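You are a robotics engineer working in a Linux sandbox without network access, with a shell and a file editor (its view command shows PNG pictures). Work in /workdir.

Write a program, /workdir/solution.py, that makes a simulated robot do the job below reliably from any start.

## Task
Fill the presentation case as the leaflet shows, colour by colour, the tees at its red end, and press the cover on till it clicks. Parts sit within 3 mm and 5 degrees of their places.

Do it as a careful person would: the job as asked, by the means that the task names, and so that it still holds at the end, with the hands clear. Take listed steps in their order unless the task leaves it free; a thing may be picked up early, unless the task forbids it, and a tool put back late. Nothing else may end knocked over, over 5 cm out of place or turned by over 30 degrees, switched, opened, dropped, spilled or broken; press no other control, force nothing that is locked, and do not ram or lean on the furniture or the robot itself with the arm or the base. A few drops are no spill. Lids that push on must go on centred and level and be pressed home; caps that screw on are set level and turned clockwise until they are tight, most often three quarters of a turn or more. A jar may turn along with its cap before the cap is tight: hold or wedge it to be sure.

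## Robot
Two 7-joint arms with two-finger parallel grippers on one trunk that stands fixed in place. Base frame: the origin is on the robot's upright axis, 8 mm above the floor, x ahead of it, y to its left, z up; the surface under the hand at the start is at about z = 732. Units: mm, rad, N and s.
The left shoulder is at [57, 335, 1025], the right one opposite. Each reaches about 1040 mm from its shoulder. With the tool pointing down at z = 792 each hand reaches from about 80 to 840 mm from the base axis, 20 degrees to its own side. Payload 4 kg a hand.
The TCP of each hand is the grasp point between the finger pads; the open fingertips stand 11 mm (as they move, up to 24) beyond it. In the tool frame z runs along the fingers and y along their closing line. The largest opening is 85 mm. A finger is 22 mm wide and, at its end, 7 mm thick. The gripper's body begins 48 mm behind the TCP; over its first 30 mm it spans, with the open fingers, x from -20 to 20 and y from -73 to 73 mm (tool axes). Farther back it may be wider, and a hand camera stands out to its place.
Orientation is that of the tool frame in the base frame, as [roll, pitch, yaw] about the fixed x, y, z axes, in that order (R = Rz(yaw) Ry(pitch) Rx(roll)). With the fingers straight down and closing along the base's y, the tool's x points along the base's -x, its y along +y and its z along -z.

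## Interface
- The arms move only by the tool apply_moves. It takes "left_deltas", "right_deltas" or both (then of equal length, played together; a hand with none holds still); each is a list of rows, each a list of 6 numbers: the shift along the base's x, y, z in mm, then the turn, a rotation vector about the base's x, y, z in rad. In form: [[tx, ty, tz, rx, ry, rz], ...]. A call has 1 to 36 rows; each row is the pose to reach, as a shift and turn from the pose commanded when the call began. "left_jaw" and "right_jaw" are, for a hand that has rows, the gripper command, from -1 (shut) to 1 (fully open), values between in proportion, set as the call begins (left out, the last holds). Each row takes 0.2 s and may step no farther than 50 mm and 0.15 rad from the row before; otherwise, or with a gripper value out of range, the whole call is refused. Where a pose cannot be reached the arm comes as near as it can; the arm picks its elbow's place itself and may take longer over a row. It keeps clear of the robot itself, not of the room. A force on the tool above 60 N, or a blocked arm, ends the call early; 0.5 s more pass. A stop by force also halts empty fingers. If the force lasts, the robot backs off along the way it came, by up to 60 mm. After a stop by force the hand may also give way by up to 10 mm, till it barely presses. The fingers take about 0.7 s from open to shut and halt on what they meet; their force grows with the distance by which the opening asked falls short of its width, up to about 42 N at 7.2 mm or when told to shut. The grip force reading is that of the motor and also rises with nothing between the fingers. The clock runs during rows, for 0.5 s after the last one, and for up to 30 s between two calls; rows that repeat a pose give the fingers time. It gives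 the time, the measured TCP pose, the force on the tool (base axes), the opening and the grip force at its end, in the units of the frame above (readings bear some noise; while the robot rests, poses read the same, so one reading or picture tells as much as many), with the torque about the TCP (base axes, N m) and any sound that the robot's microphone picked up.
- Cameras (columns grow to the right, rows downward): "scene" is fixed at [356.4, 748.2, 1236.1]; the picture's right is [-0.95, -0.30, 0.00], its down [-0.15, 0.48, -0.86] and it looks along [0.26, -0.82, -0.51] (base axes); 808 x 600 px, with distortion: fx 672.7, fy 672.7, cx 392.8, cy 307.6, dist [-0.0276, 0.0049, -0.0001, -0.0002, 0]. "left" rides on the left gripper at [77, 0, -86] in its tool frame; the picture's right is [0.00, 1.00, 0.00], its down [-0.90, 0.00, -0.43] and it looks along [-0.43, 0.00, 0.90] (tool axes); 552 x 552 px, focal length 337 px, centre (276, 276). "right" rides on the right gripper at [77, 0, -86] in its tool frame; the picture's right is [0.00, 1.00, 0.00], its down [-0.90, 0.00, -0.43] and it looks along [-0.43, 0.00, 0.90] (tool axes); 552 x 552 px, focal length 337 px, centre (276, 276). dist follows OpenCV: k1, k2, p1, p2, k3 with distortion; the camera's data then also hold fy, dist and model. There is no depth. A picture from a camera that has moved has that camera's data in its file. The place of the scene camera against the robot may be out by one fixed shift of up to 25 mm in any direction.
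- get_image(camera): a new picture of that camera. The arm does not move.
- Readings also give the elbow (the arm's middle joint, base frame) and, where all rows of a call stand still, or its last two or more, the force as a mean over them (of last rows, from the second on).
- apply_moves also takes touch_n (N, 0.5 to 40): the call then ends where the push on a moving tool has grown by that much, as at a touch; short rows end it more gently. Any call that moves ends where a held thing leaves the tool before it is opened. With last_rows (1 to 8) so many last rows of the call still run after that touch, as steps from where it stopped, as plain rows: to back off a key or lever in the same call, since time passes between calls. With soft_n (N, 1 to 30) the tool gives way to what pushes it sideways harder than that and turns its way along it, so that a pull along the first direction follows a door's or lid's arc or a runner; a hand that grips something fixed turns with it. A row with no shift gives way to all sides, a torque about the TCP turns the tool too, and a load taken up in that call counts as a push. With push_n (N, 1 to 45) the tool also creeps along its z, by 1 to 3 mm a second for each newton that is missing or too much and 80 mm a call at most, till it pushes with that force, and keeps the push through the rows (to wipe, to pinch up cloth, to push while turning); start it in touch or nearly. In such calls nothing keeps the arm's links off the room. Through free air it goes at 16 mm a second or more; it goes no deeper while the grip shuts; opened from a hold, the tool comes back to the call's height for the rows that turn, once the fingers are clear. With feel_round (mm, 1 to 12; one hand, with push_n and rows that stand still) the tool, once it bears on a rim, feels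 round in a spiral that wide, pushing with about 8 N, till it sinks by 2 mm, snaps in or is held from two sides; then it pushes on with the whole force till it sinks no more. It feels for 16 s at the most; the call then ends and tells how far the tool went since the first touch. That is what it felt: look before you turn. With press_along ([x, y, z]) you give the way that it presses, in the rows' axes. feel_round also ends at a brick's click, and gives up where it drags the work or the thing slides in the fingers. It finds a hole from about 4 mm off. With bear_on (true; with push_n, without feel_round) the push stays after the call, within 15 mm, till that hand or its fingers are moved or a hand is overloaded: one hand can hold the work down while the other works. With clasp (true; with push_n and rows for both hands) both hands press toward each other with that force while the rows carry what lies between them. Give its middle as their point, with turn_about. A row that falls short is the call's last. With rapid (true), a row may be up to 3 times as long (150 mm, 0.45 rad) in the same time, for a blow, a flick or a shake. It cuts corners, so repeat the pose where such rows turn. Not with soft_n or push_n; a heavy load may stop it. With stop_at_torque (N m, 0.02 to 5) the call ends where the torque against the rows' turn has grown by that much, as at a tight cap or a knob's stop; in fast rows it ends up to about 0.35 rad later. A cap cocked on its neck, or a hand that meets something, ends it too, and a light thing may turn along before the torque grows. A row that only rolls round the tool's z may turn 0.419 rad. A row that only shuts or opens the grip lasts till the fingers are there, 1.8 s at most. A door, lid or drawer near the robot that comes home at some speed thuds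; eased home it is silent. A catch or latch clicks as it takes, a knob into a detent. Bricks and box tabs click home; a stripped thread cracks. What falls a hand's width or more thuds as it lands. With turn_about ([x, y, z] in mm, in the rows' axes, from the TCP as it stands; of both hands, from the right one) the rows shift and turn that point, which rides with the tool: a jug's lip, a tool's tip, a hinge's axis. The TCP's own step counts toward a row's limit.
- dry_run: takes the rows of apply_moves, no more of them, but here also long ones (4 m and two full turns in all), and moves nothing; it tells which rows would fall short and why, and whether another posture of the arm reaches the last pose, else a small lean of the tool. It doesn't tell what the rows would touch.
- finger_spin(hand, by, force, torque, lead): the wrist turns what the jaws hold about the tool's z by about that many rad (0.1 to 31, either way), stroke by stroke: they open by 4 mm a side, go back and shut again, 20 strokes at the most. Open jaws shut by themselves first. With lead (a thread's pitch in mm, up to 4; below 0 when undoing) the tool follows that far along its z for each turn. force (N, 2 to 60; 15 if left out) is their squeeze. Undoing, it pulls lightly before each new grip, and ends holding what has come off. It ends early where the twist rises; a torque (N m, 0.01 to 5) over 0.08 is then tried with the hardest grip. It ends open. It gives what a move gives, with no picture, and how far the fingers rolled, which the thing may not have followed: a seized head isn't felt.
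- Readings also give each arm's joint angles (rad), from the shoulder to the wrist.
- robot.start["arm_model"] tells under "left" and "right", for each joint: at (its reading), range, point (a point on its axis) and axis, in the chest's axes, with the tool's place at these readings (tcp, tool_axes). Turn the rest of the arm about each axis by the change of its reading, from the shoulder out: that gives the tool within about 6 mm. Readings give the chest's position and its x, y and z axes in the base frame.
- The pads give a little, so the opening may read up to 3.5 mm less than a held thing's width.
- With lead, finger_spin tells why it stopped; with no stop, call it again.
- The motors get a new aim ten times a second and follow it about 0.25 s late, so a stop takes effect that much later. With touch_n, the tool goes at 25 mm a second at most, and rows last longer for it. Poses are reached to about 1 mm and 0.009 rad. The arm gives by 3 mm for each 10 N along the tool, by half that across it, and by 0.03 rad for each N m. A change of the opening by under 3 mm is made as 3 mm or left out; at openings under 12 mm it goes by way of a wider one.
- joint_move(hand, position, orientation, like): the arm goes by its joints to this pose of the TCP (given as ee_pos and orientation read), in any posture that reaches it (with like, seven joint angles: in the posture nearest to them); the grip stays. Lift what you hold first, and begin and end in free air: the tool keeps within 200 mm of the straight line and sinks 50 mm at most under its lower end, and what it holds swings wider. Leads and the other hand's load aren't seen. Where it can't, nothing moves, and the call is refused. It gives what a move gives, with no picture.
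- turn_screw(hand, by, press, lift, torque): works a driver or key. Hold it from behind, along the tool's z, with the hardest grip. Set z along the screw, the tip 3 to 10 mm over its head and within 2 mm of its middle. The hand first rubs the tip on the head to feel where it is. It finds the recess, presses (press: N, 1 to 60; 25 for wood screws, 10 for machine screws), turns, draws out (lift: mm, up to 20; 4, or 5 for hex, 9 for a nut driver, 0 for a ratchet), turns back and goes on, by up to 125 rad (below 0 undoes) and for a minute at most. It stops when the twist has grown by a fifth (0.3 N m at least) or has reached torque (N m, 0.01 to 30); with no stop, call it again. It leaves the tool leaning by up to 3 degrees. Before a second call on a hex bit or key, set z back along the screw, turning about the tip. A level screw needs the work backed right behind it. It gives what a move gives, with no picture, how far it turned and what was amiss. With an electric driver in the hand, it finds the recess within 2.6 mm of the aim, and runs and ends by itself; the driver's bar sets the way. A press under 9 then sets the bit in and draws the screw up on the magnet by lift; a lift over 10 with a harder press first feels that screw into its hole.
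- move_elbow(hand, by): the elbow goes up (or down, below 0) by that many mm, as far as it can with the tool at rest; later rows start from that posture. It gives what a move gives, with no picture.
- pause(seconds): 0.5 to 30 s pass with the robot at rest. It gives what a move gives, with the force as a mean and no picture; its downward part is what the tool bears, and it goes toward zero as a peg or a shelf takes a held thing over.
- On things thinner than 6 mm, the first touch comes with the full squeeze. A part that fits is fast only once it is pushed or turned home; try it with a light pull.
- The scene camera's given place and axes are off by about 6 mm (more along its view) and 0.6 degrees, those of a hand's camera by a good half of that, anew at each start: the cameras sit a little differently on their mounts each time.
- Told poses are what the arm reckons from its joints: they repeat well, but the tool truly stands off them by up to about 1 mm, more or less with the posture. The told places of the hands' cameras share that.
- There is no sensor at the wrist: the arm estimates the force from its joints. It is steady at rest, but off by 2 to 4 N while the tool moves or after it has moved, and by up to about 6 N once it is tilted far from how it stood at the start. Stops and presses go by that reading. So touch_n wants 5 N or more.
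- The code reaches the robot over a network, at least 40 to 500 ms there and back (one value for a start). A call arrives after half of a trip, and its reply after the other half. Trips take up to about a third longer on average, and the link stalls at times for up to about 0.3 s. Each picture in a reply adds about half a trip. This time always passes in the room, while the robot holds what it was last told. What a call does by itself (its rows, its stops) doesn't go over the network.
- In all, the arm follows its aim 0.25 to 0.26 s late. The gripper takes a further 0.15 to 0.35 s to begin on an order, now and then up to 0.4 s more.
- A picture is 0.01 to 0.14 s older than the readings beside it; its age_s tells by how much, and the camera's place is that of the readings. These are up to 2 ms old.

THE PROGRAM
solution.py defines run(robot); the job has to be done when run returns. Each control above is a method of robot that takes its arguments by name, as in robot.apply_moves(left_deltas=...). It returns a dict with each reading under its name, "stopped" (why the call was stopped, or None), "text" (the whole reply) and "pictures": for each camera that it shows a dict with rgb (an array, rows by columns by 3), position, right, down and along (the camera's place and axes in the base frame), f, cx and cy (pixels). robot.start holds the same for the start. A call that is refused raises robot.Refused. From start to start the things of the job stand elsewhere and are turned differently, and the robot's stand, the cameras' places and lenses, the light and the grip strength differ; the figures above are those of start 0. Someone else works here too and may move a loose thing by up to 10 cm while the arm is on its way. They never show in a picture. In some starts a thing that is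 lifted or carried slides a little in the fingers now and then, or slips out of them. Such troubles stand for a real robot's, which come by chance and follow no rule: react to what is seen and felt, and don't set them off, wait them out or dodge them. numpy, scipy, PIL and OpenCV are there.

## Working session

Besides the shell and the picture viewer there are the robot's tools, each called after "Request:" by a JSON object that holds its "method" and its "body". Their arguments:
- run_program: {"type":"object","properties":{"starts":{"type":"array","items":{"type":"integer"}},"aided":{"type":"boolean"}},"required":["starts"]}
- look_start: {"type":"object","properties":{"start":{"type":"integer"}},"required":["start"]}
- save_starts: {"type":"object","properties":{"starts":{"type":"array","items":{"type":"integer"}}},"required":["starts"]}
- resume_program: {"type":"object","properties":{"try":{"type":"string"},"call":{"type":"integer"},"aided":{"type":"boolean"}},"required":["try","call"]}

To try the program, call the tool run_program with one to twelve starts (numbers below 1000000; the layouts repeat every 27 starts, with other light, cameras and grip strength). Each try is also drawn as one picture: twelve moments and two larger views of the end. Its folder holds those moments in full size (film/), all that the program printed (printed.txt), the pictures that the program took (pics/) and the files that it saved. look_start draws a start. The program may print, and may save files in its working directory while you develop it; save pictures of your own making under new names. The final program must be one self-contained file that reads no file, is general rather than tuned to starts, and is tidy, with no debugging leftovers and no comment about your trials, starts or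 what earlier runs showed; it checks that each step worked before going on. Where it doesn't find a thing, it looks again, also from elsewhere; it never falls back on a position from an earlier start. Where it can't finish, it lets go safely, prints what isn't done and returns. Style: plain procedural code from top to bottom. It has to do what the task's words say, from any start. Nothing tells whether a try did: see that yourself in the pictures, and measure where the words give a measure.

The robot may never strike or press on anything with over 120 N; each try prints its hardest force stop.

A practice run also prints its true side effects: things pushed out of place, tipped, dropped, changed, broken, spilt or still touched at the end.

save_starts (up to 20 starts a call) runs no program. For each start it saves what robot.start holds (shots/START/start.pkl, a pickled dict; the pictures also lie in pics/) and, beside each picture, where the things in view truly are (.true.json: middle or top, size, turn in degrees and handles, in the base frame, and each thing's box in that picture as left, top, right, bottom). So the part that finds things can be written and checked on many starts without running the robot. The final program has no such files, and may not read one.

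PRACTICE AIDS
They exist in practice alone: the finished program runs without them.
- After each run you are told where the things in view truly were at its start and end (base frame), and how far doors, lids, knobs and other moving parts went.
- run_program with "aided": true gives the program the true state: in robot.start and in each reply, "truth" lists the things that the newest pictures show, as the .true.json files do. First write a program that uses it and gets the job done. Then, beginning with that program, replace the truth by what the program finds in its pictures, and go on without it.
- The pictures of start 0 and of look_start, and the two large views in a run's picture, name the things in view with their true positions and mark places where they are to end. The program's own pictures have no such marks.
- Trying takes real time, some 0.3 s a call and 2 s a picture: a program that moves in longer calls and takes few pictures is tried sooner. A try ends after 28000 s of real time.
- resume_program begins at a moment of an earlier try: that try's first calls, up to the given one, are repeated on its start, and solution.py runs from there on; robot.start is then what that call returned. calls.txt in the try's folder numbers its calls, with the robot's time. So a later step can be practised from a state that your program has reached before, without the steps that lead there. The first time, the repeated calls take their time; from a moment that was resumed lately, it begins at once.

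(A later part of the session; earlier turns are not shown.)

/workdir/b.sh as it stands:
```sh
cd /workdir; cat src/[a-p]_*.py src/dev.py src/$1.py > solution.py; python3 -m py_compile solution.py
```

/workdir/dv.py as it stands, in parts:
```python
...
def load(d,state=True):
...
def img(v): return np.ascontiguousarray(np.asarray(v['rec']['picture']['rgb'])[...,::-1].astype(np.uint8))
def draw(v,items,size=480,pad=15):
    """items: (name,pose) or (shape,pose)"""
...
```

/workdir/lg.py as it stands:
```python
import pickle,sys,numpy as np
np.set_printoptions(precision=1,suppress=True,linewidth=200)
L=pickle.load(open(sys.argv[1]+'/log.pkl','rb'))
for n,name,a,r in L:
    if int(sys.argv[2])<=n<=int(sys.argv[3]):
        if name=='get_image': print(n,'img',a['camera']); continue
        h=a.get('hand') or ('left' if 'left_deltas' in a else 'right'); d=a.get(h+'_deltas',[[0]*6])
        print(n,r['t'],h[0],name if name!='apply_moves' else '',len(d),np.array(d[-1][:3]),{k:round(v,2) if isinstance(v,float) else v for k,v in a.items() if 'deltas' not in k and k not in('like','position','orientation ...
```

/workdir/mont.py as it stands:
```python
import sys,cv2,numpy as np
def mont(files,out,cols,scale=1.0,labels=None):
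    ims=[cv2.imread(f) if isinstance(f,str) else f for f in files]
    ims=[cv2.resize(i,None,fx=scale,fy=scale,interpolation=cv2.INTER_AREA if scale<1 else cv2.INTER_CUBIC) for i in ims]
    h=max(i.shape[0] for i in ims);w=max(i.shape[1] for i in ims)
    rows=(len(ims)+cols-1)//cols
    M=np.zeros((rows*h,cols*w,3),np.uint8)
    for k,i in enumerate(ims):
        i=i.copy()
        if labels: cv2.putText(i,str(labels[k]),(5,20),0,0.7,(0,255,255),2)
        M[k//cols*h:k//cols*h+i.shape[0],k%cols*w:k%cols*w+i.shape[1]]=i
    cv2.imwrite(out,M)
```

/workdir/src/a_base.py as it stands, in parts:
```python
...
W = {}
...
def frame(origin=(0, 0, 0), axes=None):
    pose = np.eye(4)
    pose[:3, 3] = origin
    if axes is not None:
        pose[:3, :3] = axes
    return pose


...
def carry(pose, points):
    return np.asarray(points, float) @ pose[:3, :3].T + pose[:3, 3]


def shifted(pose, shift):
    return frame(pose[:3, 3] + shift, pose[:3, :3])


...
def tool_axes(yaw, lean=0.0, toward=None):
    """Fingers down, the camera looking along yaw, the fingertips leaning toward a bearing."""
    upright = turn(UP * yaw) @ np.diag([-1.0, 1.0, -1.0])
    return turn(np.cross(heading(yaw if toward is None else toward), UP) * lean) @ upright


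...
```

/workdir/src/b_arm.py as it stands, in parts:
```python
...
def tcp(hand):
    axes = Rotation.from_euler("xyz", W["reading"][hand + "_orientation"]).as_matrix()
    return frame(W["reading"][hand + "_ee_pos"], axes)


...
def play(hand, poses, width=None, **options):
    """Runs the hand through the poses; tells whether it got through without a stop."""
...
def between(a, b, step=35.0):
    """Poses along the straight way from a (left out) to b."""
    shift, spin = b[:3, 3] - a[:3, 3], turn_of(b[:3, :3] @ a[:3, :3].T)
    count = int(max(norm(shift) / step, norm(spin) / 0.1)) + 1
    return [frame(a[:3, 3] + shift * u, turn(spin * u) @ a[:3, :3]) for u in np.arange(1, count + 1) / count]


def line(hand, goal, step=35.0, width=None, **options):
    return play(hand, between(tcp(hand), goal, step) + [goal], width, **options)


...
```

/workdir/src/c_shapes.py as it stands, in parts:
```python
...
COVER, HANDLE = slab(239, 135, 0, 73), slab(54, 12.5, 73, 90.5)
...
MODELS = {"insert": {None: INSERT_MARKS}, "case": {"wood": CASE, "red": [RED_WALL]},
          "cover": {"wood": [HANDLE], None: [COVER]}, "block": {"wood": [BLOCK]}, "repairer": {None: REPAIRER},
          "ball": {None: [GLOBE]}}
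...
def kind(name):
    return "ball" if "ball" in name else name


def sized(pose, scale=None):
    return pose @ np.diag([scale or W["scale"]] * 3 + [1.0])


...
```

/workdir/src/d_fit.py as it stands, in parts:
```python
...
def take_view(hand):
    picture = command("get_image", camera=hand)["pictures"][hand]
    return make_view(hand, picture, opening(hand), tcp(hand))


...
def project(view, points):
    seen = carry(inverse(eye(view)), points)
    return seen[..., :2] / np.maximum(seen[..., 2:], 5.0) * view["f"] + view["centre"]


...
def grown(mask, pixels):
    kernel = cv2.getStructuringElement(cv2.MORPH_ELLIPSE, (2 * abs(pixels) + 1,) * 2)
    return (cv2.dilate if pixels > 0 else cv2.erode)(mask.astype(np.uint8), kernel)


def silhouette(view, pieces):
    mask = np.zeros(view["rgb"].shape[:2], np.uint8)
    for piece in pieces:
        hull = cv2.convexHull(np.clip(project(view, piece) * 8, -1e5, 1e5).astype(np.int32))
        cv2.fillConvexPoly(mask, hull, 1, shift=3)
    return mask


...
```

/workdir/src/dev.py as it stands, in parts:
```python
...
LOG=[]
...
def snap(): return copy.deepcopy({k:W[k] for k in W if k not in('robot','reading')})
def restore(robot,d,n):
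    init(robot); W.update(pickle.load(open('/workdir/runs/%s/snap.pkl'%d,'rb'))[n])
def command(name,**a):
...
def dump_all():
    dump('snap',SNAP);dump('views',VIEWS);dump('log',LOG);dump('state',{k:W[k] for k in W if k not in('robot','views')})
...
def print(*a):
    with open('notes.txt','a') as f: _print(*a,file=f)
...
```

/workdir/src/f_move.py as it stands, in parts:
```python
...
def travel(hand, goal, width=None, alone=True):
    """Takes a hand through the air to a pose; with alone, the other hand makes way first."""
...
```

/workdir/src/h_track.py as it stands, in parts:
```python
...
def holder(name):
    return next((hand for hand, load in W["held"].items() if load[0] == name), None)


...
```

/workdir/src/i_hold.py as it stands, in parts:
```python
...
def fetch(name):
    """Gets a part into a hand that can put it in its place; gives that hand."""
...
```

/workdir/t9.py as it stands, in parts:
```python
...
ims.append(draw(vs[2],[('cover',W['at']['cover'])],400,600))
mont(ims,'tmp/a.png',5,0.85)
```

```bash
cd /workdir; for d in runs/013*; do echo $d; awk '/ball [0-9] [0-9]+\.[0-9]$/{b=1} /^(pink tee|cover)/{b=0} !(b && /at grip|base moved|^[a-z]/)' $d/notes.txt | cut -c1-170; done
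```

```text
runs/013_start0
insert 45.3
   at grip right [-0.02  0.14 -0.29] [ 0.6 -0.5 -0.2] 0.0
   load insert 1.0 [ 0.23 -0.74 -0.63] [ 2.42  0.27 -4.37] 11.7 [ 0.2  0.2 -1.9]
   base moved [ 4.15 -1.27 -0.05]
   ease True [ 1.  -0.1 -1.6] [ 0.28 -0.36  0.34]
   ease True [ 0.1  0.9 -0.8] [0.48 0.15 0.24]
   ease True [ 2.1  0.  -0.7] [-0.61 -0.1  -0.49]
   ease True [ 1.2 -0.9 -0.9] [0.   0.18 0.31]
  [42] ['stopped in row 8 (right hand): TOUCH']
   left above [ 0.45  0.23 -0.28] [ 1.2  0.4 -0.4]
   placed right [ 0.98  0.16 -0.7 ]
repairer 102.4
   at grip right [-0.54 -0.03 -0.4 ] [-0.1  1.  -0.2] 0.0
   load repairer 0.71 [0.02 0.5  0.62] [  4.57 -31.8    1.76] 6.9 [0.  0.8 0.3]
   base moved [-0.04  0.07  0.05]
   left above [ 0.2  -0.25 -0.39] [-0.3 -0.5  3.2]
   placed right [ 1.76 -0.13 -0.34]
   load yellow ball 2 0.98 [-0.69  0.04  1.39] [0. 0. 0.] 41.1 [ 0.6 -0.3 -0.1]
   placed left [-0.42 -0.19  0.16]
   load white ball 1 0.88 [-0.4  -0.16  0.15] [0. 0. 0.] 41.1 [-0.2 -0.3  0. ]
   placed left [ 0.04 -0.37  0.51]
   load white ball 3 0.92 [-0.69  0.22  0.29] [0. 0. 0.] 41.1 [ 0.8  0.3 -0.1]
   placed left [ 0.02 -0.38  0.66]
   load pink ball 5 0.96 [-0.19  0.26  1.28] [0. 0. 0.] 41.1 [-0.2 -0.6 -0.3]
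   placed left [-0.34 -0.45  1.  ]
   load orange ball 4 0.99 [-0.32  0.13  0.74] [0. 0. 0.] 41.1 [-1.3 -0.2 -0.4]
   placed left [0.41 0.02 0.89]
   load orange ball 6 0.98 [-0.17  0.21  0.67] [0. 0. 0.] 40.8 [ 1.  -0.4 -0.1]
   placed left [ 0.22 -0.06  1.01]
pink tee 298.8
   at grip right [ 0.08  0.11 -0.45] [ 1.2 -1.   0.2] 0.10163752420712785
   load pink tee 0.51 [ 0.65 -0.07  0.21] [-6.87 25.17 -0.64] 11.1 [ 0.4 -0.2 -0.6]
   base moved [-0.69  0.1  -0.1 ]
   left above [ 0.49 -0.07 -0.12] [-0.7 -0.7  5.3]
   placed right [ 0.48 -0.3   0.23]
yellow tee 332.6
   at grip right [ 0.05  0.06 -0.44] [0.9 0.7 0.4] 0.09814004627870938
   load yellow tee 0.88 [ 0.54 -0.28 -0.48] [-2.83  2.54  0.28] 11.7 [-0.1  0.2  0.6]
   base moved [ 0.58 -0.68  0.11]
   left above [ 0.46 -0.22  0.42] [-0.5 -1.7  6. ]
   placed right [-0.55 -0.11  0.76]
blue tee 362.5
  [214] ['stopped in row 17 (right hand): TOUCH']
   at grip right [ 0.19 -0.22 -1.12] [0.  0.5 1.5] 0.0
   load blue tee 0.7 [-0.02 -3.1  -0.21] [ -0.08  -4.1  -26.9 ] 4.8 [1.4 0.8 0.4]
   handover [675.    55.   807.21] 0.8625 [0.17 2.43 0.53]
  [231] ['heard: thud', 'stopped in row 6 (left hand): the held thing left the tool']
   the blue tee has left the fingers
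  [238] ['stopped in row 16 (left hand): TOUCH']
   at grip left [-0.21 -0.37 -0.2 ] [-1.3  0.8  1.7] 0.0
   load blue tee 0.98 [ 0.18  0.23 -0.21] [-0.   26.89 -2.91] 4.5 [-0.7 -0.6  0. ]
   handover [675.    55.   807.21] 0.9074074074074074 [ 0.5  -0.84  0.53]
   load blue tee 1.0 [ 0.85 -0.19  0.41] [1.16 4.28 0.7 ] 11.1 [ 1.1 -0.6  2.2]
   base moved [-0.73 -0.   -0.29]
   left above [ 1.05 -0.05  1.34] [-1.   0.   7.8]
   placed right [ 0.22 -0.73  1.46]
red tee 471.9
  [267] ['stopped in row 17 (right hand): TOUCH']
   at grip right [-0.25 -0.32 -0.84] [-0.4  1.9  1.9] 0.0
   load red tee 0.9 [ 0.55 -0.54  0.42] [0.01 2.66 3.82] 4.8 [ 1.1 -0.5  0.6]
   handover [675.    55.   807.21] 0.9411764705882353 [ 0.36 -1.05 -0.1 ]
   load red tee 0.8 [-0.92 -0.32 -0.01] [-5.61 -5.64 -0.04] 11.7 [ 1.  -0.3 -0.8]
   base moved [ 0.56 -0.07  0.25]
   left above [0.72 0.16 0.14] [-0.8  0.6  4.2]
   placed left [ 1.06 -0.11  0.42]
cover 531.1
   at grip right [ 0.18  0.14 -0.75] [ 0.  -0.7 -0.8] 0.0
   load cover 0.78 [-0.54 -0.88  0.46] [10.42 -3.19  0.2 ] 13.5 [ 1.4 -1.7 -1.6]
   load cover 0.77 [-0.27  0.04 -0.11] [ 1.44  0.66 -1.63] 13.5 [ 2.  -1.9 -1.4]
   load cover 0.79 [ 0.17 -0.32 -0.39] [ 0.58 -1.71 -0.86] 13.5 [ 0.5 -0.2 -2. ]
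  [316] ['heard: thud', 'stopped in row 15 (right hand): the held thing left the tool']
   the cover has left the fingers
   at grip right [-0.31 -0.06  0.04] [0.  0.1 1.1] 0.0
   load cover 0.78 [-0.56 -1.41  0.3 ] [ 9.22 -1.12 -1.53] 13.5 [-0.3 -0.8 -2.2]
   load cover 0.77 [-0.08 -0.13 -0.4 ] [ 2.28 -0.45  0.74] 13.5 [ 0.8 -0.4 -2.6]
   load cover 0.78 [-0.03 -0.14 -0.13] [ 0.34  1.25 -0.02] 13.5 [ 1.   1.2 -3.1]
   no clear view of the insert
   load cover 0.78 [0.58 0.04 0.2 ] [-0.89 -0.46 -0.68] 13.5 [ 1.7  0.  -3.4]
   load cover 0.79 [-0.46  0.22  0.11] [-1.35 -0.49  1.01] 13.5 [ 0.4 -0.5 -1.7]
   load cover 0.81 [ 0.23 -0.28 -0.08] [ 2.24  1.03 -0.94] 13.5 [ 0.4 -1.5 -2.7]
   no clear view of the insert
   load cover 0.77 [-0.05  0.21  0.  ] [-2.52  0.17 -0.66] 13.5 [ 0.9  0.  -2.6]
   load cover 0.6 [ 2.35 -3.1   4.99] [37.98 10.49 -3.12] 13.5 [ 0.9  0.3 -2.2]
   load cover 0.63 [1.54 0.05 1.26] [ 4.38 12.25 -4.08] 13.5 [ 1.2 -0.7 -1.5]
   no clear view of the insert
   load cover 0.6 [ 1.17 -0.82  0.08] [ 7.49 15.66 -9.61] 13.5 [ 1.2 -0.4 -2.6]
   load cover 0.63 [-0.26 -0.31  0.33] [ 1.04 -2.77  2.01] 13.5 [ 1.3  0.4 -2.7]
   load cover 0.6 [ 0.27  0.49 -0.27] [-1.42 -1.55 -0.83] 13.5 [ 2.   0.4 -3.4]
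   no clear view of the insert
runs/013_start4
insert 44.0
   at grip left [ 0.49 -0.08 -0.12] [-1.4  0.4  1.4] 0.0
   load insert 0.92 [ 0.35  1.16 -0.03] [5.49 2.25 2.63] 11.9 [-0.9 -0.2  0.9]
   base moved [ 0.04 -0.91  0.01]
   ease True [-3.3 -2.5  1.4] [ 0.12 -0.15 -0.39]
   ease True [-0.1 -0.1 -0.3] [0.3  0.13 0.71]
   ease True [-1.  -0.2 -0.3] [-0.85  0.04  0.21]
   ease True [-1.5 -1.1  0. ] [-0.18 -0.16  0.11]
  [41] ['stopped in row 9 (left hand): TOUCH']
   left above [0.83 0.45 1.29] [-0.9 -1.1  0.1]
   placed left [0.61 0.31 0.94]
repairer 102.3
   at grip right [ 0.13 -0.3  -0.83] [1.3 0.1 1.3] 0.0
   load repairer 0.77 [-0.33  1.33  0.22] [ -3.01 -17.92   3.84] 6.9 [ 1.3 -1.   0.4]
   base moved [ 0.04 -0.28 -1.19]
  [73] ['stopped in row 16 (right hand): TOUCH']
   left above [0.38 0.03 1.09] [ 0.5 -1.5  2.3]
   placed right None
   load yellow ball 2 0.94 [-0.53  0.11  0.61] [0. 0. 0.] 42.2 [ 0.2 -0.5  0.4]
   placed left [-0.48 -0.08 -0.05]
   load white ball 1 0.96 [-0.64 -0.46  0.99] [0. 0. 0.] 42.2 [ 0.2 -1.9  0.9]
   placed left [-0.08  0.03  0.17]
   load white ball 3 0.96 [-0.16  0.49 -0.06] [0. 0. 0.] 42.2 [-0.8  1.8  0. ]
   placed left [ 0.21 -0.14  0.03]
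   load pink ball 5 1.0 [ 0.32  0.66 -0.35] [0. 0. 0.] 42.2 [-0.9  0.4 -0.1]
   placed left [-0.09  0.61 -0.06]
   load orange ball 4 0.93 [0.15 0.51 0.77] [0. 0. 0.] 42.2 [0.3 0.7 0.3]
   placed left [-0.18  0.24  0.42]
   load orange ball 6 0.99 [-0.09  0.42 -3.54] [0. 0. 0.] 42.2 [-0.5 -0.9 -0.3]
   placed left [ 0.09 -0.38  0.56]
pink tee 296.1
   at grip right [-0.44 -0.2  -0.98] [ 0.8  0.1 -0.3] 0.026252611880669977
   load pink tee 0.52 [ 0.08 -0.85  0.22] [14.39 -2.92 -0.01] 11.6 [ 0.7 -0.7  2.6]
   base moved [ 0.44 -0.92  0.96]
  [188] ['stopped in row 15 (right hand): TOUCH']
   left above [ 0.63 -0.53  1.58] [-0.3 -1.2  1.8]
   placed right None
yellow tee 327.9
   at grip right [-0.09  0.43 -0.87] [ 1.2 -0.9  1.2] 0.007684780749532046
   load yellow tee 0.85 [ 0.55 -0.83 -0.12] [7.84 8.97 0.  ] 11.6 [ 0.9 -2.7  0.7]
   base moved [-0.47 -0.7   0.88]
  [205] ['stopped in row 16 (right hand): TOUCH']
   left above [-0.54 -0.27  1.55] [ 1.1 -0.2  2.9]
   placed right [-0.09 -0.18  1.79]
blue tee 356.1
   the blue tee was not under the hand
   the blue tee was not under the hand
   the blue tee was not under the hand
   the blue tee was not under the hand
   the blue tee was not under the hand
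red tee 384.9
  [234] ['stopped in row 7 (right hand): TOUCH']
   at grip right [ 0.43 -0.09 22.04] [-1.6 -1.7  2.3] 0.0
   the fingers missed the red tee
   no hand can get at the red tee
   no hand can get at the red tee
   no hand can get at the red tee
   no hand can get at the red tee
cover 395.1
   at grip right [ 0.05  0.27 -0.16] [-0.1 -1.7  1.2] 0.0
   load cover 0.77 [-2.37 -0.45 -1.84] [  3.4  -22.68   6.58] 13.9 [-0.1 -1.7 -1.1]
   load cover 0.72 [ 0.09 -0.06 -0.79] [ 3.04 -5.06  2.91] 13.9 [ 0.5 -1.1 -1.2]
   load cover 0.73 [ 0.12 -0.25 -0.1 ] [3.41 0.42 0.49] 13.9 [-0.4 -1.8 -0.9]
   no clear view of the insert
   load cover 0.67 [0.48 0.87 0.99] [-7.32 11.22 -5.65] 13.9 [-0.1 -2.5 -1.3]
   load cover 0.69 [ 0.02 -0.13 -0.35] [-1.05 -3.07  1.09] 13.9 [ 0.5 -2.1 -0.6]
   load cover 0.22 [ 2.53  0.21 -1.15] [ -0.12 -24.38 -18.8 ] 13.9 [-0.2  0.1 -0.4]
   no clear view of the insert
   load cover 0.22 [ 3.52 -0.79  0.9 ] [  8.59  -0.13 -12.8 ] 13.9 [-0.9 -0.1 -1.2]
   load cover 0.27 [ 3.33 -0.56 -0.12] [ -3.64 -11.98   0.73] 13.9 [-1.1 -1.2 -1.5]
   load cover 0.27 [ 5.5  -0.2  -0.96] [-4.62  0.93  0.22] 13.9 [-0.1 -1.  -1. ]
   no clear view of the insert
   load cover 0.26 [ 2.3  -0.91 -0.23] [ 11.31 -38.23 -22.11] 13.9 [-0.1 -2.2 -1.6]
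   load cover 0.24 [ 3.18 -0.64 -0.08] [  7.48 -26.94 -20.22] 13.9 [-0.5 -2.4 -0.6]
   load cover 0.16 [-0.56 -0.57  1.18] [  1.64 -25.34  10.03] 13.9 [-0.7 -1.8 -2.5]
   no clear view of the insert
   load cover 0.13 [-0.06  0.55  1.07] [-2.48 25.84 -6.23] 13.9 [ 0.4 -0.7 -3.2]
   load cover 0.15 [-0.36  1.81  1.57] [-16.49  44.54  -8.29] 13.9 [-1.  -2.  -2.3]
  [327] ['heard: thud', 'stopped in row 14 (right hand): the held thing left the tool']
   the cover has left the fingers
```

```bash
cd /workdir && cat > sv.py <<'EOF'
# sv.py run  call[:name,...] ...   overlay of views
from dv import *
import sys
ims=[];lab=[]
for a in sys.argv[1:]:
    if 'start' in a: vs=load('runs/'+a); SN=pickle.load(open('runs/'+a+'/snap.pkl','rb')); print([(v['rec']['call'],v['hand'][0]) for v in vs] if len(sys.argv)==2 else '',end=''); continue
    c,*ns=a.split(':'); c=int(c); v=min(vs,key=lambda v:abs(v['rec']['call']-c)); c=v['rec']['call']; W.update(SN.get(c,{}))
    it=[]
    for n in (ns[0].split(',') if ns else []):
        n=n.replace('_',' '); h=holder(n)
        if h: it.append((kind(n),(v['tool'] if h==v['hand'] else None)@W['held'][h][1]))
        elif n in W['at']: it.append((kind(n),W['at'][n]))
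    ims.append(draw(v,it,552,int(ns[1]) if len(ns)>1 else 600) if it else img(v)); lab.append(c)
if ims: mont(ims,'tmp/a.png',min(4,len(ims)),0.72 if len(ims)>3 else 1,lab)
EOF
python3 sv.py 013_start0; echo;  python3 sv.py 013_start4; ls -la --time-style=full-iso runs/013_start0/ runs/013_start4 | cut -c30-; ls --time-style=full-iso -l runs/013_start0/pics | sed -n '2p;$p' | cut -c30-;  ls --time-style=full-iso -l runs/013_start4/pics | sed -n '2p;$p' | cut -c30-
```

```text
[(3, 'r'), (5, 'r'), (8, 'l'), (10, 'l'), (12, 'l'), (14, 'l'), (16, 'l'), (18, 'l'), (20, 'l'), (22, 'l'), (24, 'l'), (26, 'l'), (29, 'r'), (36, 'r'), (47, 'r'), (49, 'r'), (51, 'r'), (53, 'r'), (55, 'r'), (57, 'r'), (59, 'r'), (61, 'r'), (63, 'r'), (70, 'r'), (72, 'r'), (78, 'r'), (81, 'l'), (88, 'l'), (95, 'l'), (97, 'l'), (104, 'l'), (111, 'l'), (113, 'l'), (120, 'l'), (127, 'l'), (129, 'l'), (136, 'l'), (143, 'l'), (145, 'l'), (152, 'l'), (159, 'l'), (161, 'l'), (168, 'l'), (175, 'l'), (178, 'r'), (185, 'r'), (187, 'r'), (193, 'r'), (195, 'r'), (202, 'r'), (204, 'r'), (210, 'r'), (212, 'r'), (219, 'r'), (223, 'l'), (234, 'l'), (236, 'l'), (243, 'l'), (246, 'r'), (255, 'r'), (257, 'r'), (263, 'r'), (265, 'r'), (272, 'r'), (276, 'l'), (285, 'l'), (287, 'l'), (293, 'l'), (296, 'r'), (303, 'r'), (306, 'l'), (309, 'r'), (312, 'l'), (315, 'r'), (318, 'r'), (320, 'r'), (327, 'r'), (330, 'l'), (333, 'r'), (336, 'l'), (339, 'r'), (342, 'l'), (345, 'r'), (348, 'l'), (351, 'r'), (354, 'l'), (357, 'r'), (360, 'l'), (363, 'r'), (366, 'l'), (369, 'r'), (372, 'l'), (375, 'r'), (378, 'l'), (381, 'r'), (384, 'l'), (387, 'r'), (390, 'l'), (393, 'r'), (396, 'l')]
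[(3, 'r'), (5, 'r'), (8, 'l'), (10, 'l'), (12, 'l'), (14, 'l'), (16, 'l'), (18, 'l'), (20, 'l'), (22, 'l'), (24, 'l'), (26, 'l'), (28, 'l'), (35, 'l'), (46, 'l'), (49, 'r'), (51, 'r'), (53, 'r'), (55, 'r'), (57, 'r'), (59, 'r'), (61, 'r'), (63, 'r'), (70, 'r'), (72, 'r'), (78, 'r'), (81, 'l'), (88, 'l'), (95, 'l'), (97, 'l'), (104, 'l'), (111, 'l'), (113, 'l'), (120, 'l'), (127, 'l'), (129, 'l'), (136, 'l'), (143, 'l'), (145, 'l'), (152, 'l'), (159, 'l'), (161, 'l'), (168, 'l'), (175, 'l'), (178, 'r'), (185, 'r'), (187, 'r'), (193, 'r'), (195, 'r'), (202, 'r'), (204, 'r'), (210, 'r'), (212, 'r'), (214, 'r'), (216, 'r'), (218, 'r'), (220, 'r'), (222, 'r'), (224, 'r'), (226, 'r'), (228, 'r'), (230, 'r'), (232, 'r'), (237, 'r'), (244, 'r'), (247, 'l'), (250, 'r'), (253, 'l'), (256, 'r'), (259, 'l'), (262, 'r'), (265, 'l'), (268, 'r'), (271, 'l'), (274, 'r'), (277, 'l'), (280, 'r'), (283, 'l'), (286, 'r'), (289, 'l'), (292, 'r'), (295, 'l'), (298, 'r'), (301, 'l'), (304, 'r'), (307, 'l'), (310, 'r'), (313, 'l'), (316, 'r'), (319, 'l'), (322, 'r'), (325, 'l')]

 4096 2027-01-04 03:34:05.261579703 +0000 .
 4096 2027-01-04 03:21:37.657548171 +0000 ..
 9134 1970-01-01 00:00:00.000000000 +0000 calls.txt
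 4096 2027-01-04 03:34:05.233579702 +0000 film
57825 1970-01-01 00:00:00.000000000 +0000 film.png
44260 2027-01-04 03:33:40.297578650 +0000 log.pkl
 5614 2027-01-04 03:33:40.149578644 +0000 notes.txt
12288 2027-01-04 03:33:39.934277051 +0000 pics
    0 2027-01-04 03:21:37.965791959 +0000 printed.txt
06468 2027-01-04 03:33:40.237578648 +0000 snap.pkl
68891 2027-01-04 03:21:37.665147004 +0000 solution.py
72259 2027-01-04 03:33:40.305029516 +0000 state.pkl
36733 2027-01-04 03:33:40.285578650 +0000 views.pkl



 4096 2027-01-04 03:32:02.845574540 +0000 .
 4096 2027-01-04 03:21:37.657548171 +0000 ..
 7493 1970-01-01 00:00:00.000000000 +0000 calls.txt
 4096 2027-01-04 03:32:02.813574539 +0000 film
82584 1970-01-01 00:00:00.000000000 +0000 film.png
49978 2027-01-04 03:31:47.685573901 +0000 log.pkl
 4842 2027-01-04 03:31:47.444945593 +0000 notes.txt
12288 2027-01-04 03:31:39.413353798 +0000 pics
    0 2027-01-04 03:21:37.892200467 +0000 printed.txt
14832 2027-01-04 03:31:47.549573895 +0000 snap.pkl
68891 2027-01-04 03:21:37.590116591 +0000 solution.py
72501 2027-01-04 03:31:47.690460978 +0000 state.pkl
78148 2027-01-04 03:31:47.673573900 +0000 views.pkl
93 1970-01-01 00:00:00.000000000 +0000 000_left.json
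85 1970-01-01 00:00:00.000000000 +0000 446_left.png
95 1970-01-01 00:00:00.000000000 +0000 000_left.json
37 1970-01-01 00:00:00.000000000 +0000 372_left.png
```

```bash
cd /workdir && df -h . | tail -1; du -sh runs/013_start0; python3 sv.py 013_start0 303:cover,insert 219:blue_tee:60 223 234 013_start4 212:blue_tee:80 232:red_tee,block:20 244:cover,insert 262:cover,insert
```

```text
/dev/vda        252G  2.2G   79G   3% /
190M	runs/013_start0
```

View /workdir/tmp/a.png

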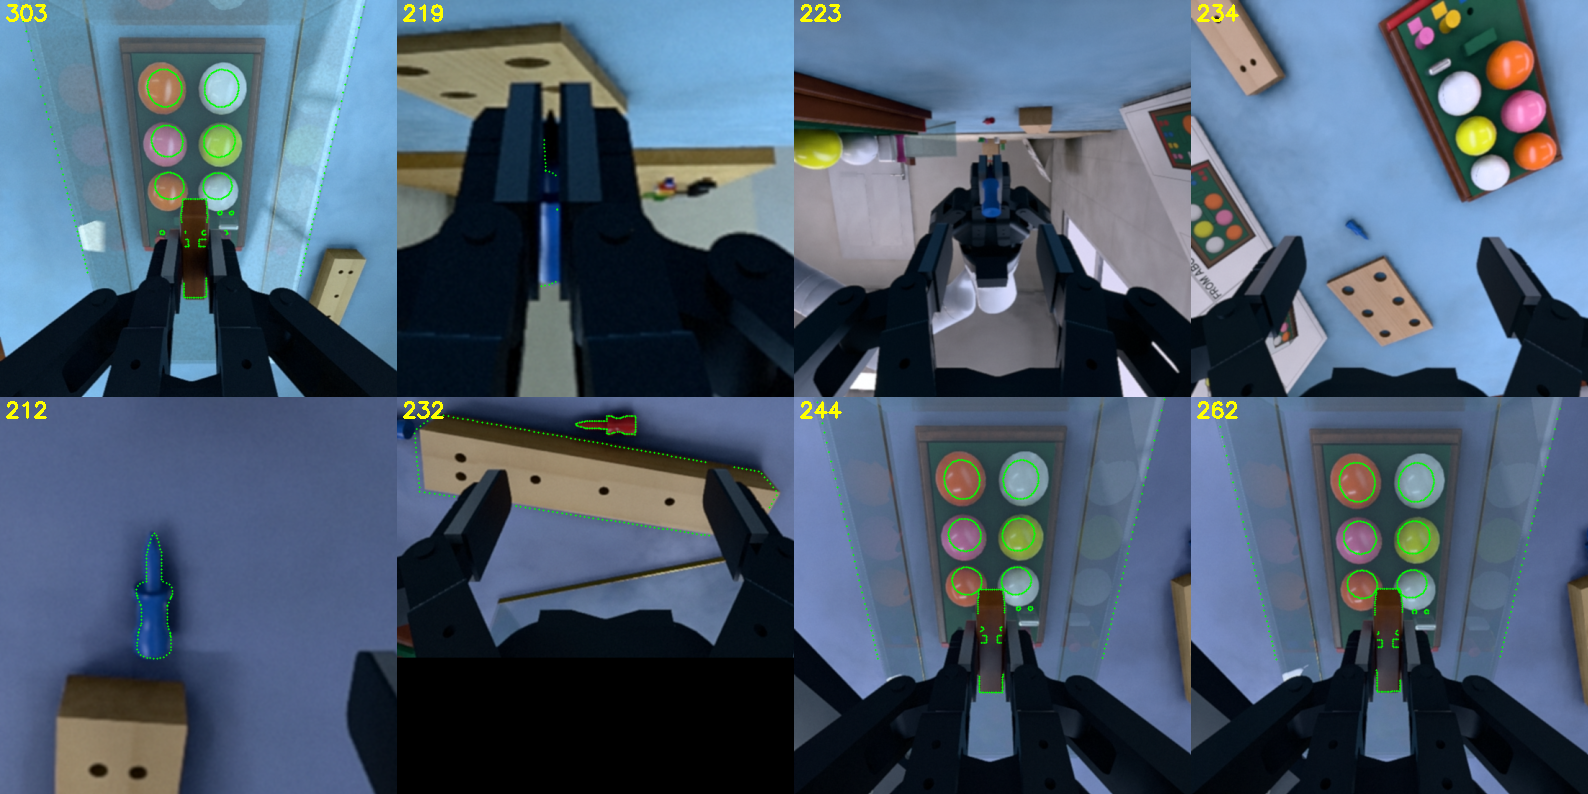

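```bash
cd /workdir && python3 lg.py runs/013_start0 222 231; python3 lg.py runs/013_start0 313 316;  cat > t9.py <<'EOF'
from dv import *
for d,c in (('013_start4',212),('013_start0',212),('013_start0',236),('013_start0',255),('013_start4',5),('013_start0',5)):
    vs=load('runs/'+d); SN=pickle.load(open('runs/'+d+'/snap.pkl','rb')); v=[v for v in vs if v['rec']['call']==c][0]; W.update(SN[max(c,212)])
    P=W['at'].get('blue tee'); P=v['tool']@W['held'][v['hand']][1] if P is None else P
    m=silhouette(v,[carry(sized(P),p) for p in MODELS['blue tee']['blue']]); t=W['table colour'][v['hand']]; print(d,c,t)
    for nm,k in (('in',grown(m,-1)>0),('out',grown(m,7)>grown(m,2))):
        x=v['rgb'][k]; h=cv2.cvtColor(x[None]/255,cv2.COLOR_RGB2HSV)[0]; q=[10,50,90]
        print('  ',nm,'hue',np.percentile(h[:,0],q).round(),'sat',np.percentile(h[:,1],q),'v',np.percentile(h[:,2],q),'R/G rel',np.percentile(x[:,0]/x[:,1]/(t[0]/t[1]),q),'R/B rel',np.percentile(x[:,0]/x[:,2]/(t[0]/t[2]),q))
EOF
python3 t9.py
```

```text
222 389.6 l  5 [  2.  -53.6 -12.2] {} [676.1, 123.1, 833.9] F [-1.8, -1.3, -1.4] w 44.7 0.0 
223 img left
224 391.2 l  4 [ -2.  -18.   -4.3] {'left_jaw': -0.44} [674.3, 104.9, 830.1] F [-2.4, -2.8, -0.7] w 24.0 0.0 
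225 393.2 l  7 [  0.1 -15.3  -4.3] {'touch_n': 8.0} [674.7, 90.4, 825.8] F [-2.3, -1.8, -1.8] w 24.0 0.1 
226 395.2 l  4 [0. 0. 0.] {'left_jaw': -1.0} [674.7, 90.5, 825.9] F [-2.1, -1.9, -1.3] w 11.7 42.1 
227 397.0 r  4 [0. 0. 0.] {'right_jaw': -0.48} [674.7, 32.3, 809.3] F [0.1, 0.7, 0.4] w 21.9 0.0 
228 399.2 l  8 [-2.1 77.7 18.9] {} [672.6, 168.6, 844.2] F [-2.8, -2.3, -1.5] w 11.7 41.5 
229 401.4 r  8 [  0.  -56.6  56.5] {} [674.7, -24.4, 865.4] F [0.5, 0.1, 0.9] w 21.9 0.0 
230 405.7 r  17 [-274.7 -475.6  136.8] {} [400.0, -500.1, 1002.5] F [1.5, 0.4, 0.9] w 21.9 0.1 
231 407.4 l  22 [-100.6 -168.8   76.2] {} [660.2, 147.9, 920.3] F [-1.7, -2.2, -2.1] w 0.0 33.5 stopped in row 6 (left hand): the held thing left the tool; the commanded pose is now the measured one
313 578.8 l  16 [-151.5  516.7   87.8] {} [400.1, 500.4, 1002.7] F [0.0, 0.1, 0.0] w 85.2 0.1 
314 582.5 r  15 [106.5 471.4 -79.8] {} [507.1, -28.2, 922.4] F [0.5, -0.2, -2.0] w 13.5 41.8 
315 img right
316 586.7 r  15 [-107.1 -471.8   79.8] {} [398.4, -500.4, 1002.1] F [0.9, 0.5, 0.8] w 0.0 33.5 stopped in row 15 (right hand): the held thing left the tool; the commanded pose is now the measured one
013_start4 212 [ 92.14 107.3  141.77]
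   in hue [215. 217. 219.] sat [0.7  0.86 0.93] v [0.33 0.49 0.59] R/G rel [0.17 0.34 0.64] R/B rel [0.1  0.21 0.45]
   out hue [221. 222. 223.] sat [0.47 0.55 0.66] v [0.24 0.37 0.44] R/G rel [0.72 0.86 0.93] R/B rel [0.52 0.7  0.81]
013_start0 212 [117.53 169.43 210.08]
   in hue [215. 216. 218.] sat [0.78 0.9  0.98] v [0.42 0.59 0.66] R/G rel [0.08 0.3  0.61] R/B rel [0.04 0.17 0.39]
   out hue [206. 207. 208.] sat [0.49 0.55 0.62] v [0.48 0.56 0.67] R/G rel [0.76 0.87 0.94] R/B rel [0.68 0.81 0.91]
013_start0 236 [116.23 146.83 187.15]
   in hue [213. 214. 216.] sat [0.78 0.88 0.96] v [0.47 0.57 0.61] R/G rel [0.1  0.3  0.53] R/B rel [0.06 0.19 0.36]
   out hue [208. 210. 211.] sat [0.45 0.53 0.62] v [0.39 0.48 0.57] R/G rel [0.67 0.8  0.9 ] R/B rel [0.61 0.76 0.88]
013_start0 255 [117.53 169.43 210.08]
   in hue [214. 216. 217.] sat [0.86 0.98 1.  ] v [0.3  0.37 0.44] R/G rel [0.01 0.07 0.41] R/B rel [0.   0.04 0.24]
   out hue [166. 203. 208.] sat [0.27 0.6  0.77] v [0.19 0.28 0.58] R/G rel [0.34 0.74 1.19] R/B rel [0.5  0.73 1.3 ]
013_start4 5 [ 92.14 107.3  141.77]
   in hue [217. 218. 220.] sat [0.66 0.79 0.85] v [0.42 0.52 0.62] R/G rel [0.37 0.49 0.7 ] R/B rel [0.23 0.32 0.53]
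   out hue [222. 223. 223.] sat [0.41 0.45 0.56] v [0.36 0.48 0.56] R/G rel [0.85 0.94 0.97] R/B rel [0.68 0.84 0.9 ]
013_start0 5 [117.53 169.43 210.08]
   in hue [215. 217. 218.] sat [0.71 0.83 0.92] v [0.65 0.73 0.81] R/G rel [0.24 0.51 0.75] R/B rel [0.14 0.31 0.53]
   out hue [207. 207. 208.] sat [0.48 0.49 0.52] v [0.68 0.75 0.81] R/G rel [0.91 0.94 0.96] R/B rel [0.86 0.91 0.94]
```

```bash
cd /workdir && cat > src/x6.py <<'EOF'
def run(robot):
    restore(robot,'013_start0',86); h='left'; n='yellow ball 2'
    def where():
        take_view(h); return [t['centre'] for t in LOG[-1][3].get('truth',[]) if t['name']=='yellow lake ball']
    try:
      for step in (8,20,45):
        fetch(n)
        a=frame([480,380,W['table']+120],tool_axes(-0.9)); travel(h,a)
        play(h,between(a,shifted(a,[0,-step*5,0]),step+0.01),70); print(step,tcp(h)[:3,3]); W['held'].clear()
        line(h,frame([520,200,W['table']+260],tool_axes(-0.9))); print(where()); command('pause',seconds=4); print(where())
        W['lost'][n]=np.array([480,280,W['table']])
    finally: dump_all()
EOF
sh b.sh x6
```

```text
(no output)
```

Request:
{"method": "resume_program", "body": {"try": "013_start0", "call": 86, "aided": true}}

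```text
start 0: the program crashed; ended at 224 s after 34 calls; force stops 0; side effects: none; picture: runs/014_start0/film.png
truly, at the start (base frame, mm): presentation case middle [502.0, -27.0, 747.0], turned -76.0 degrees; green insert middle [507.0, 278.0, 752.0], turned -84.0 degrees; white lake ball middle [734.0, 282.0, 759.0], turned 87.0 degrees; yellow lake ball middle [657.0, 328.0, 759.0], turned 86.0 degrees; white lake ball middle [689.0, 205.0, 759.0], turned 87.0 degrees; orange lake ball middle [673.0, 266.0, 759.0], turned 87.0 degrees; pink lake ball middle [750.0, 220.0, 759.0], turned 84.0 degrees; orange lake ball middle [718.0, 344.0, 759.0], turned 89.0 degrees; pitch mark repairer middle [739.0, -124.0, 762.0], turned -78.0 degrees; red castle tee middle [672.0, -226.0, 738.0], turned 151.0 degrees; blue castle tee middle [679.0, -167.0, 738.0], turned -112.0 degrees; yellow castle tee middle [775.0, -292.0, 760.0], turned -78.0 degrees; pink castle tee middle [758.0, -209.0, 763.0], turned -78.0 degrees; clear cover middle [497.0, -330.0, 776.0], turned -121.0 degrees; ball rest middle [703.0, 274.0, 737.0], turned -76.0 degrees
truly, at the end (base frame, mm): presentation case middle [503.0, -29.0, 747.0], turned -76.0 degrees; white lake ball middle [734.0, 282.0, 759.0], turned 87.0 degrees; yellow lake ball middle [478.0, 365.0, 753.0], turned -26.0 degrees; white lake ball middle [689.0, 205.0, 759.0], turned 87.0 degrees; orange lake ball middle [673.0, 266.0, 759.0], turned 87.0 degrees; pink lake ball middle [750.0, 220.0, 759.0], turned 84.0 degrees; orange lake ball middle [718.0, 344.0, 759.0], turned 89.0 degrees; red castle tee middle [672.0, -226.0, 738.0], turned 151.0 degrees; yellow castle tee middle [775.0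, -292.0, 760.0], turned -78.0 degrees; pink castle tee middle [758.0, -209.0, 763.0], turned -78.0 degrees; clear cover middle [497.0, -330.0, 776.0], turned -121.0 degrees; tee block middle [758.0, -209.0, 744.0], turned -78.0 degrees
Traceback (most recent call last):
  File "solution.py", line 1555, in run
    fetch(n)
    ~~~~~^^^
  File "solution.py", line 1397, in fetch
    search(name)
    ~~~~~~^^^^^^
  File "solution.py", line 1140, in search
    raise RuntimeError("the %s is nowhere to be seen" % name)
RuntimeError: the yellow ball 2 is nowhere to be seen
```

```bash
cd /workdir; cat runs/014*/notes.txt
```

```text
  [89] ['heard: thud']
8 [479.8 340.6 852.4]
[[478.0, 365.0, 753.0]]
[[478.0, 365.0, 753.0]]
```

```bash
cd /workdir && cat > t9.py <<'EOF'
from dv import *
ims=[]
for d,c in (('013_start0',296),('013_start0',303),('013_start4',237),('013_start4',244),('013_start4',274),('012_start9',238)):
    vs=load('runs/'+d); SN=pickle.load(open('runs/'+d+'/snap.pkl','rb')); v=[v for v in vs if v['rec']['call']==c][0]; W.update(SN[c])
    P=W['at'].get('cover'); P=v['tool']@W['held'][v['hand']][1] if P is None else P
    im=img(v).astype(np.float32); m=np.median(im,axis=(0,1)); im=np.clip((im-m)*2.2+140,0,255).astype(np.uint8)
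    for q in project(v,carry(sized(P),COVER)): cv2.circle(im,tuple(int(round(x)) for x in q),3,(0,0,255),1)
    ims.append(im)
mont(ims,'tmp/a.png',3,1)
EOF
python3 t9.py
```

```text
(no output)
```

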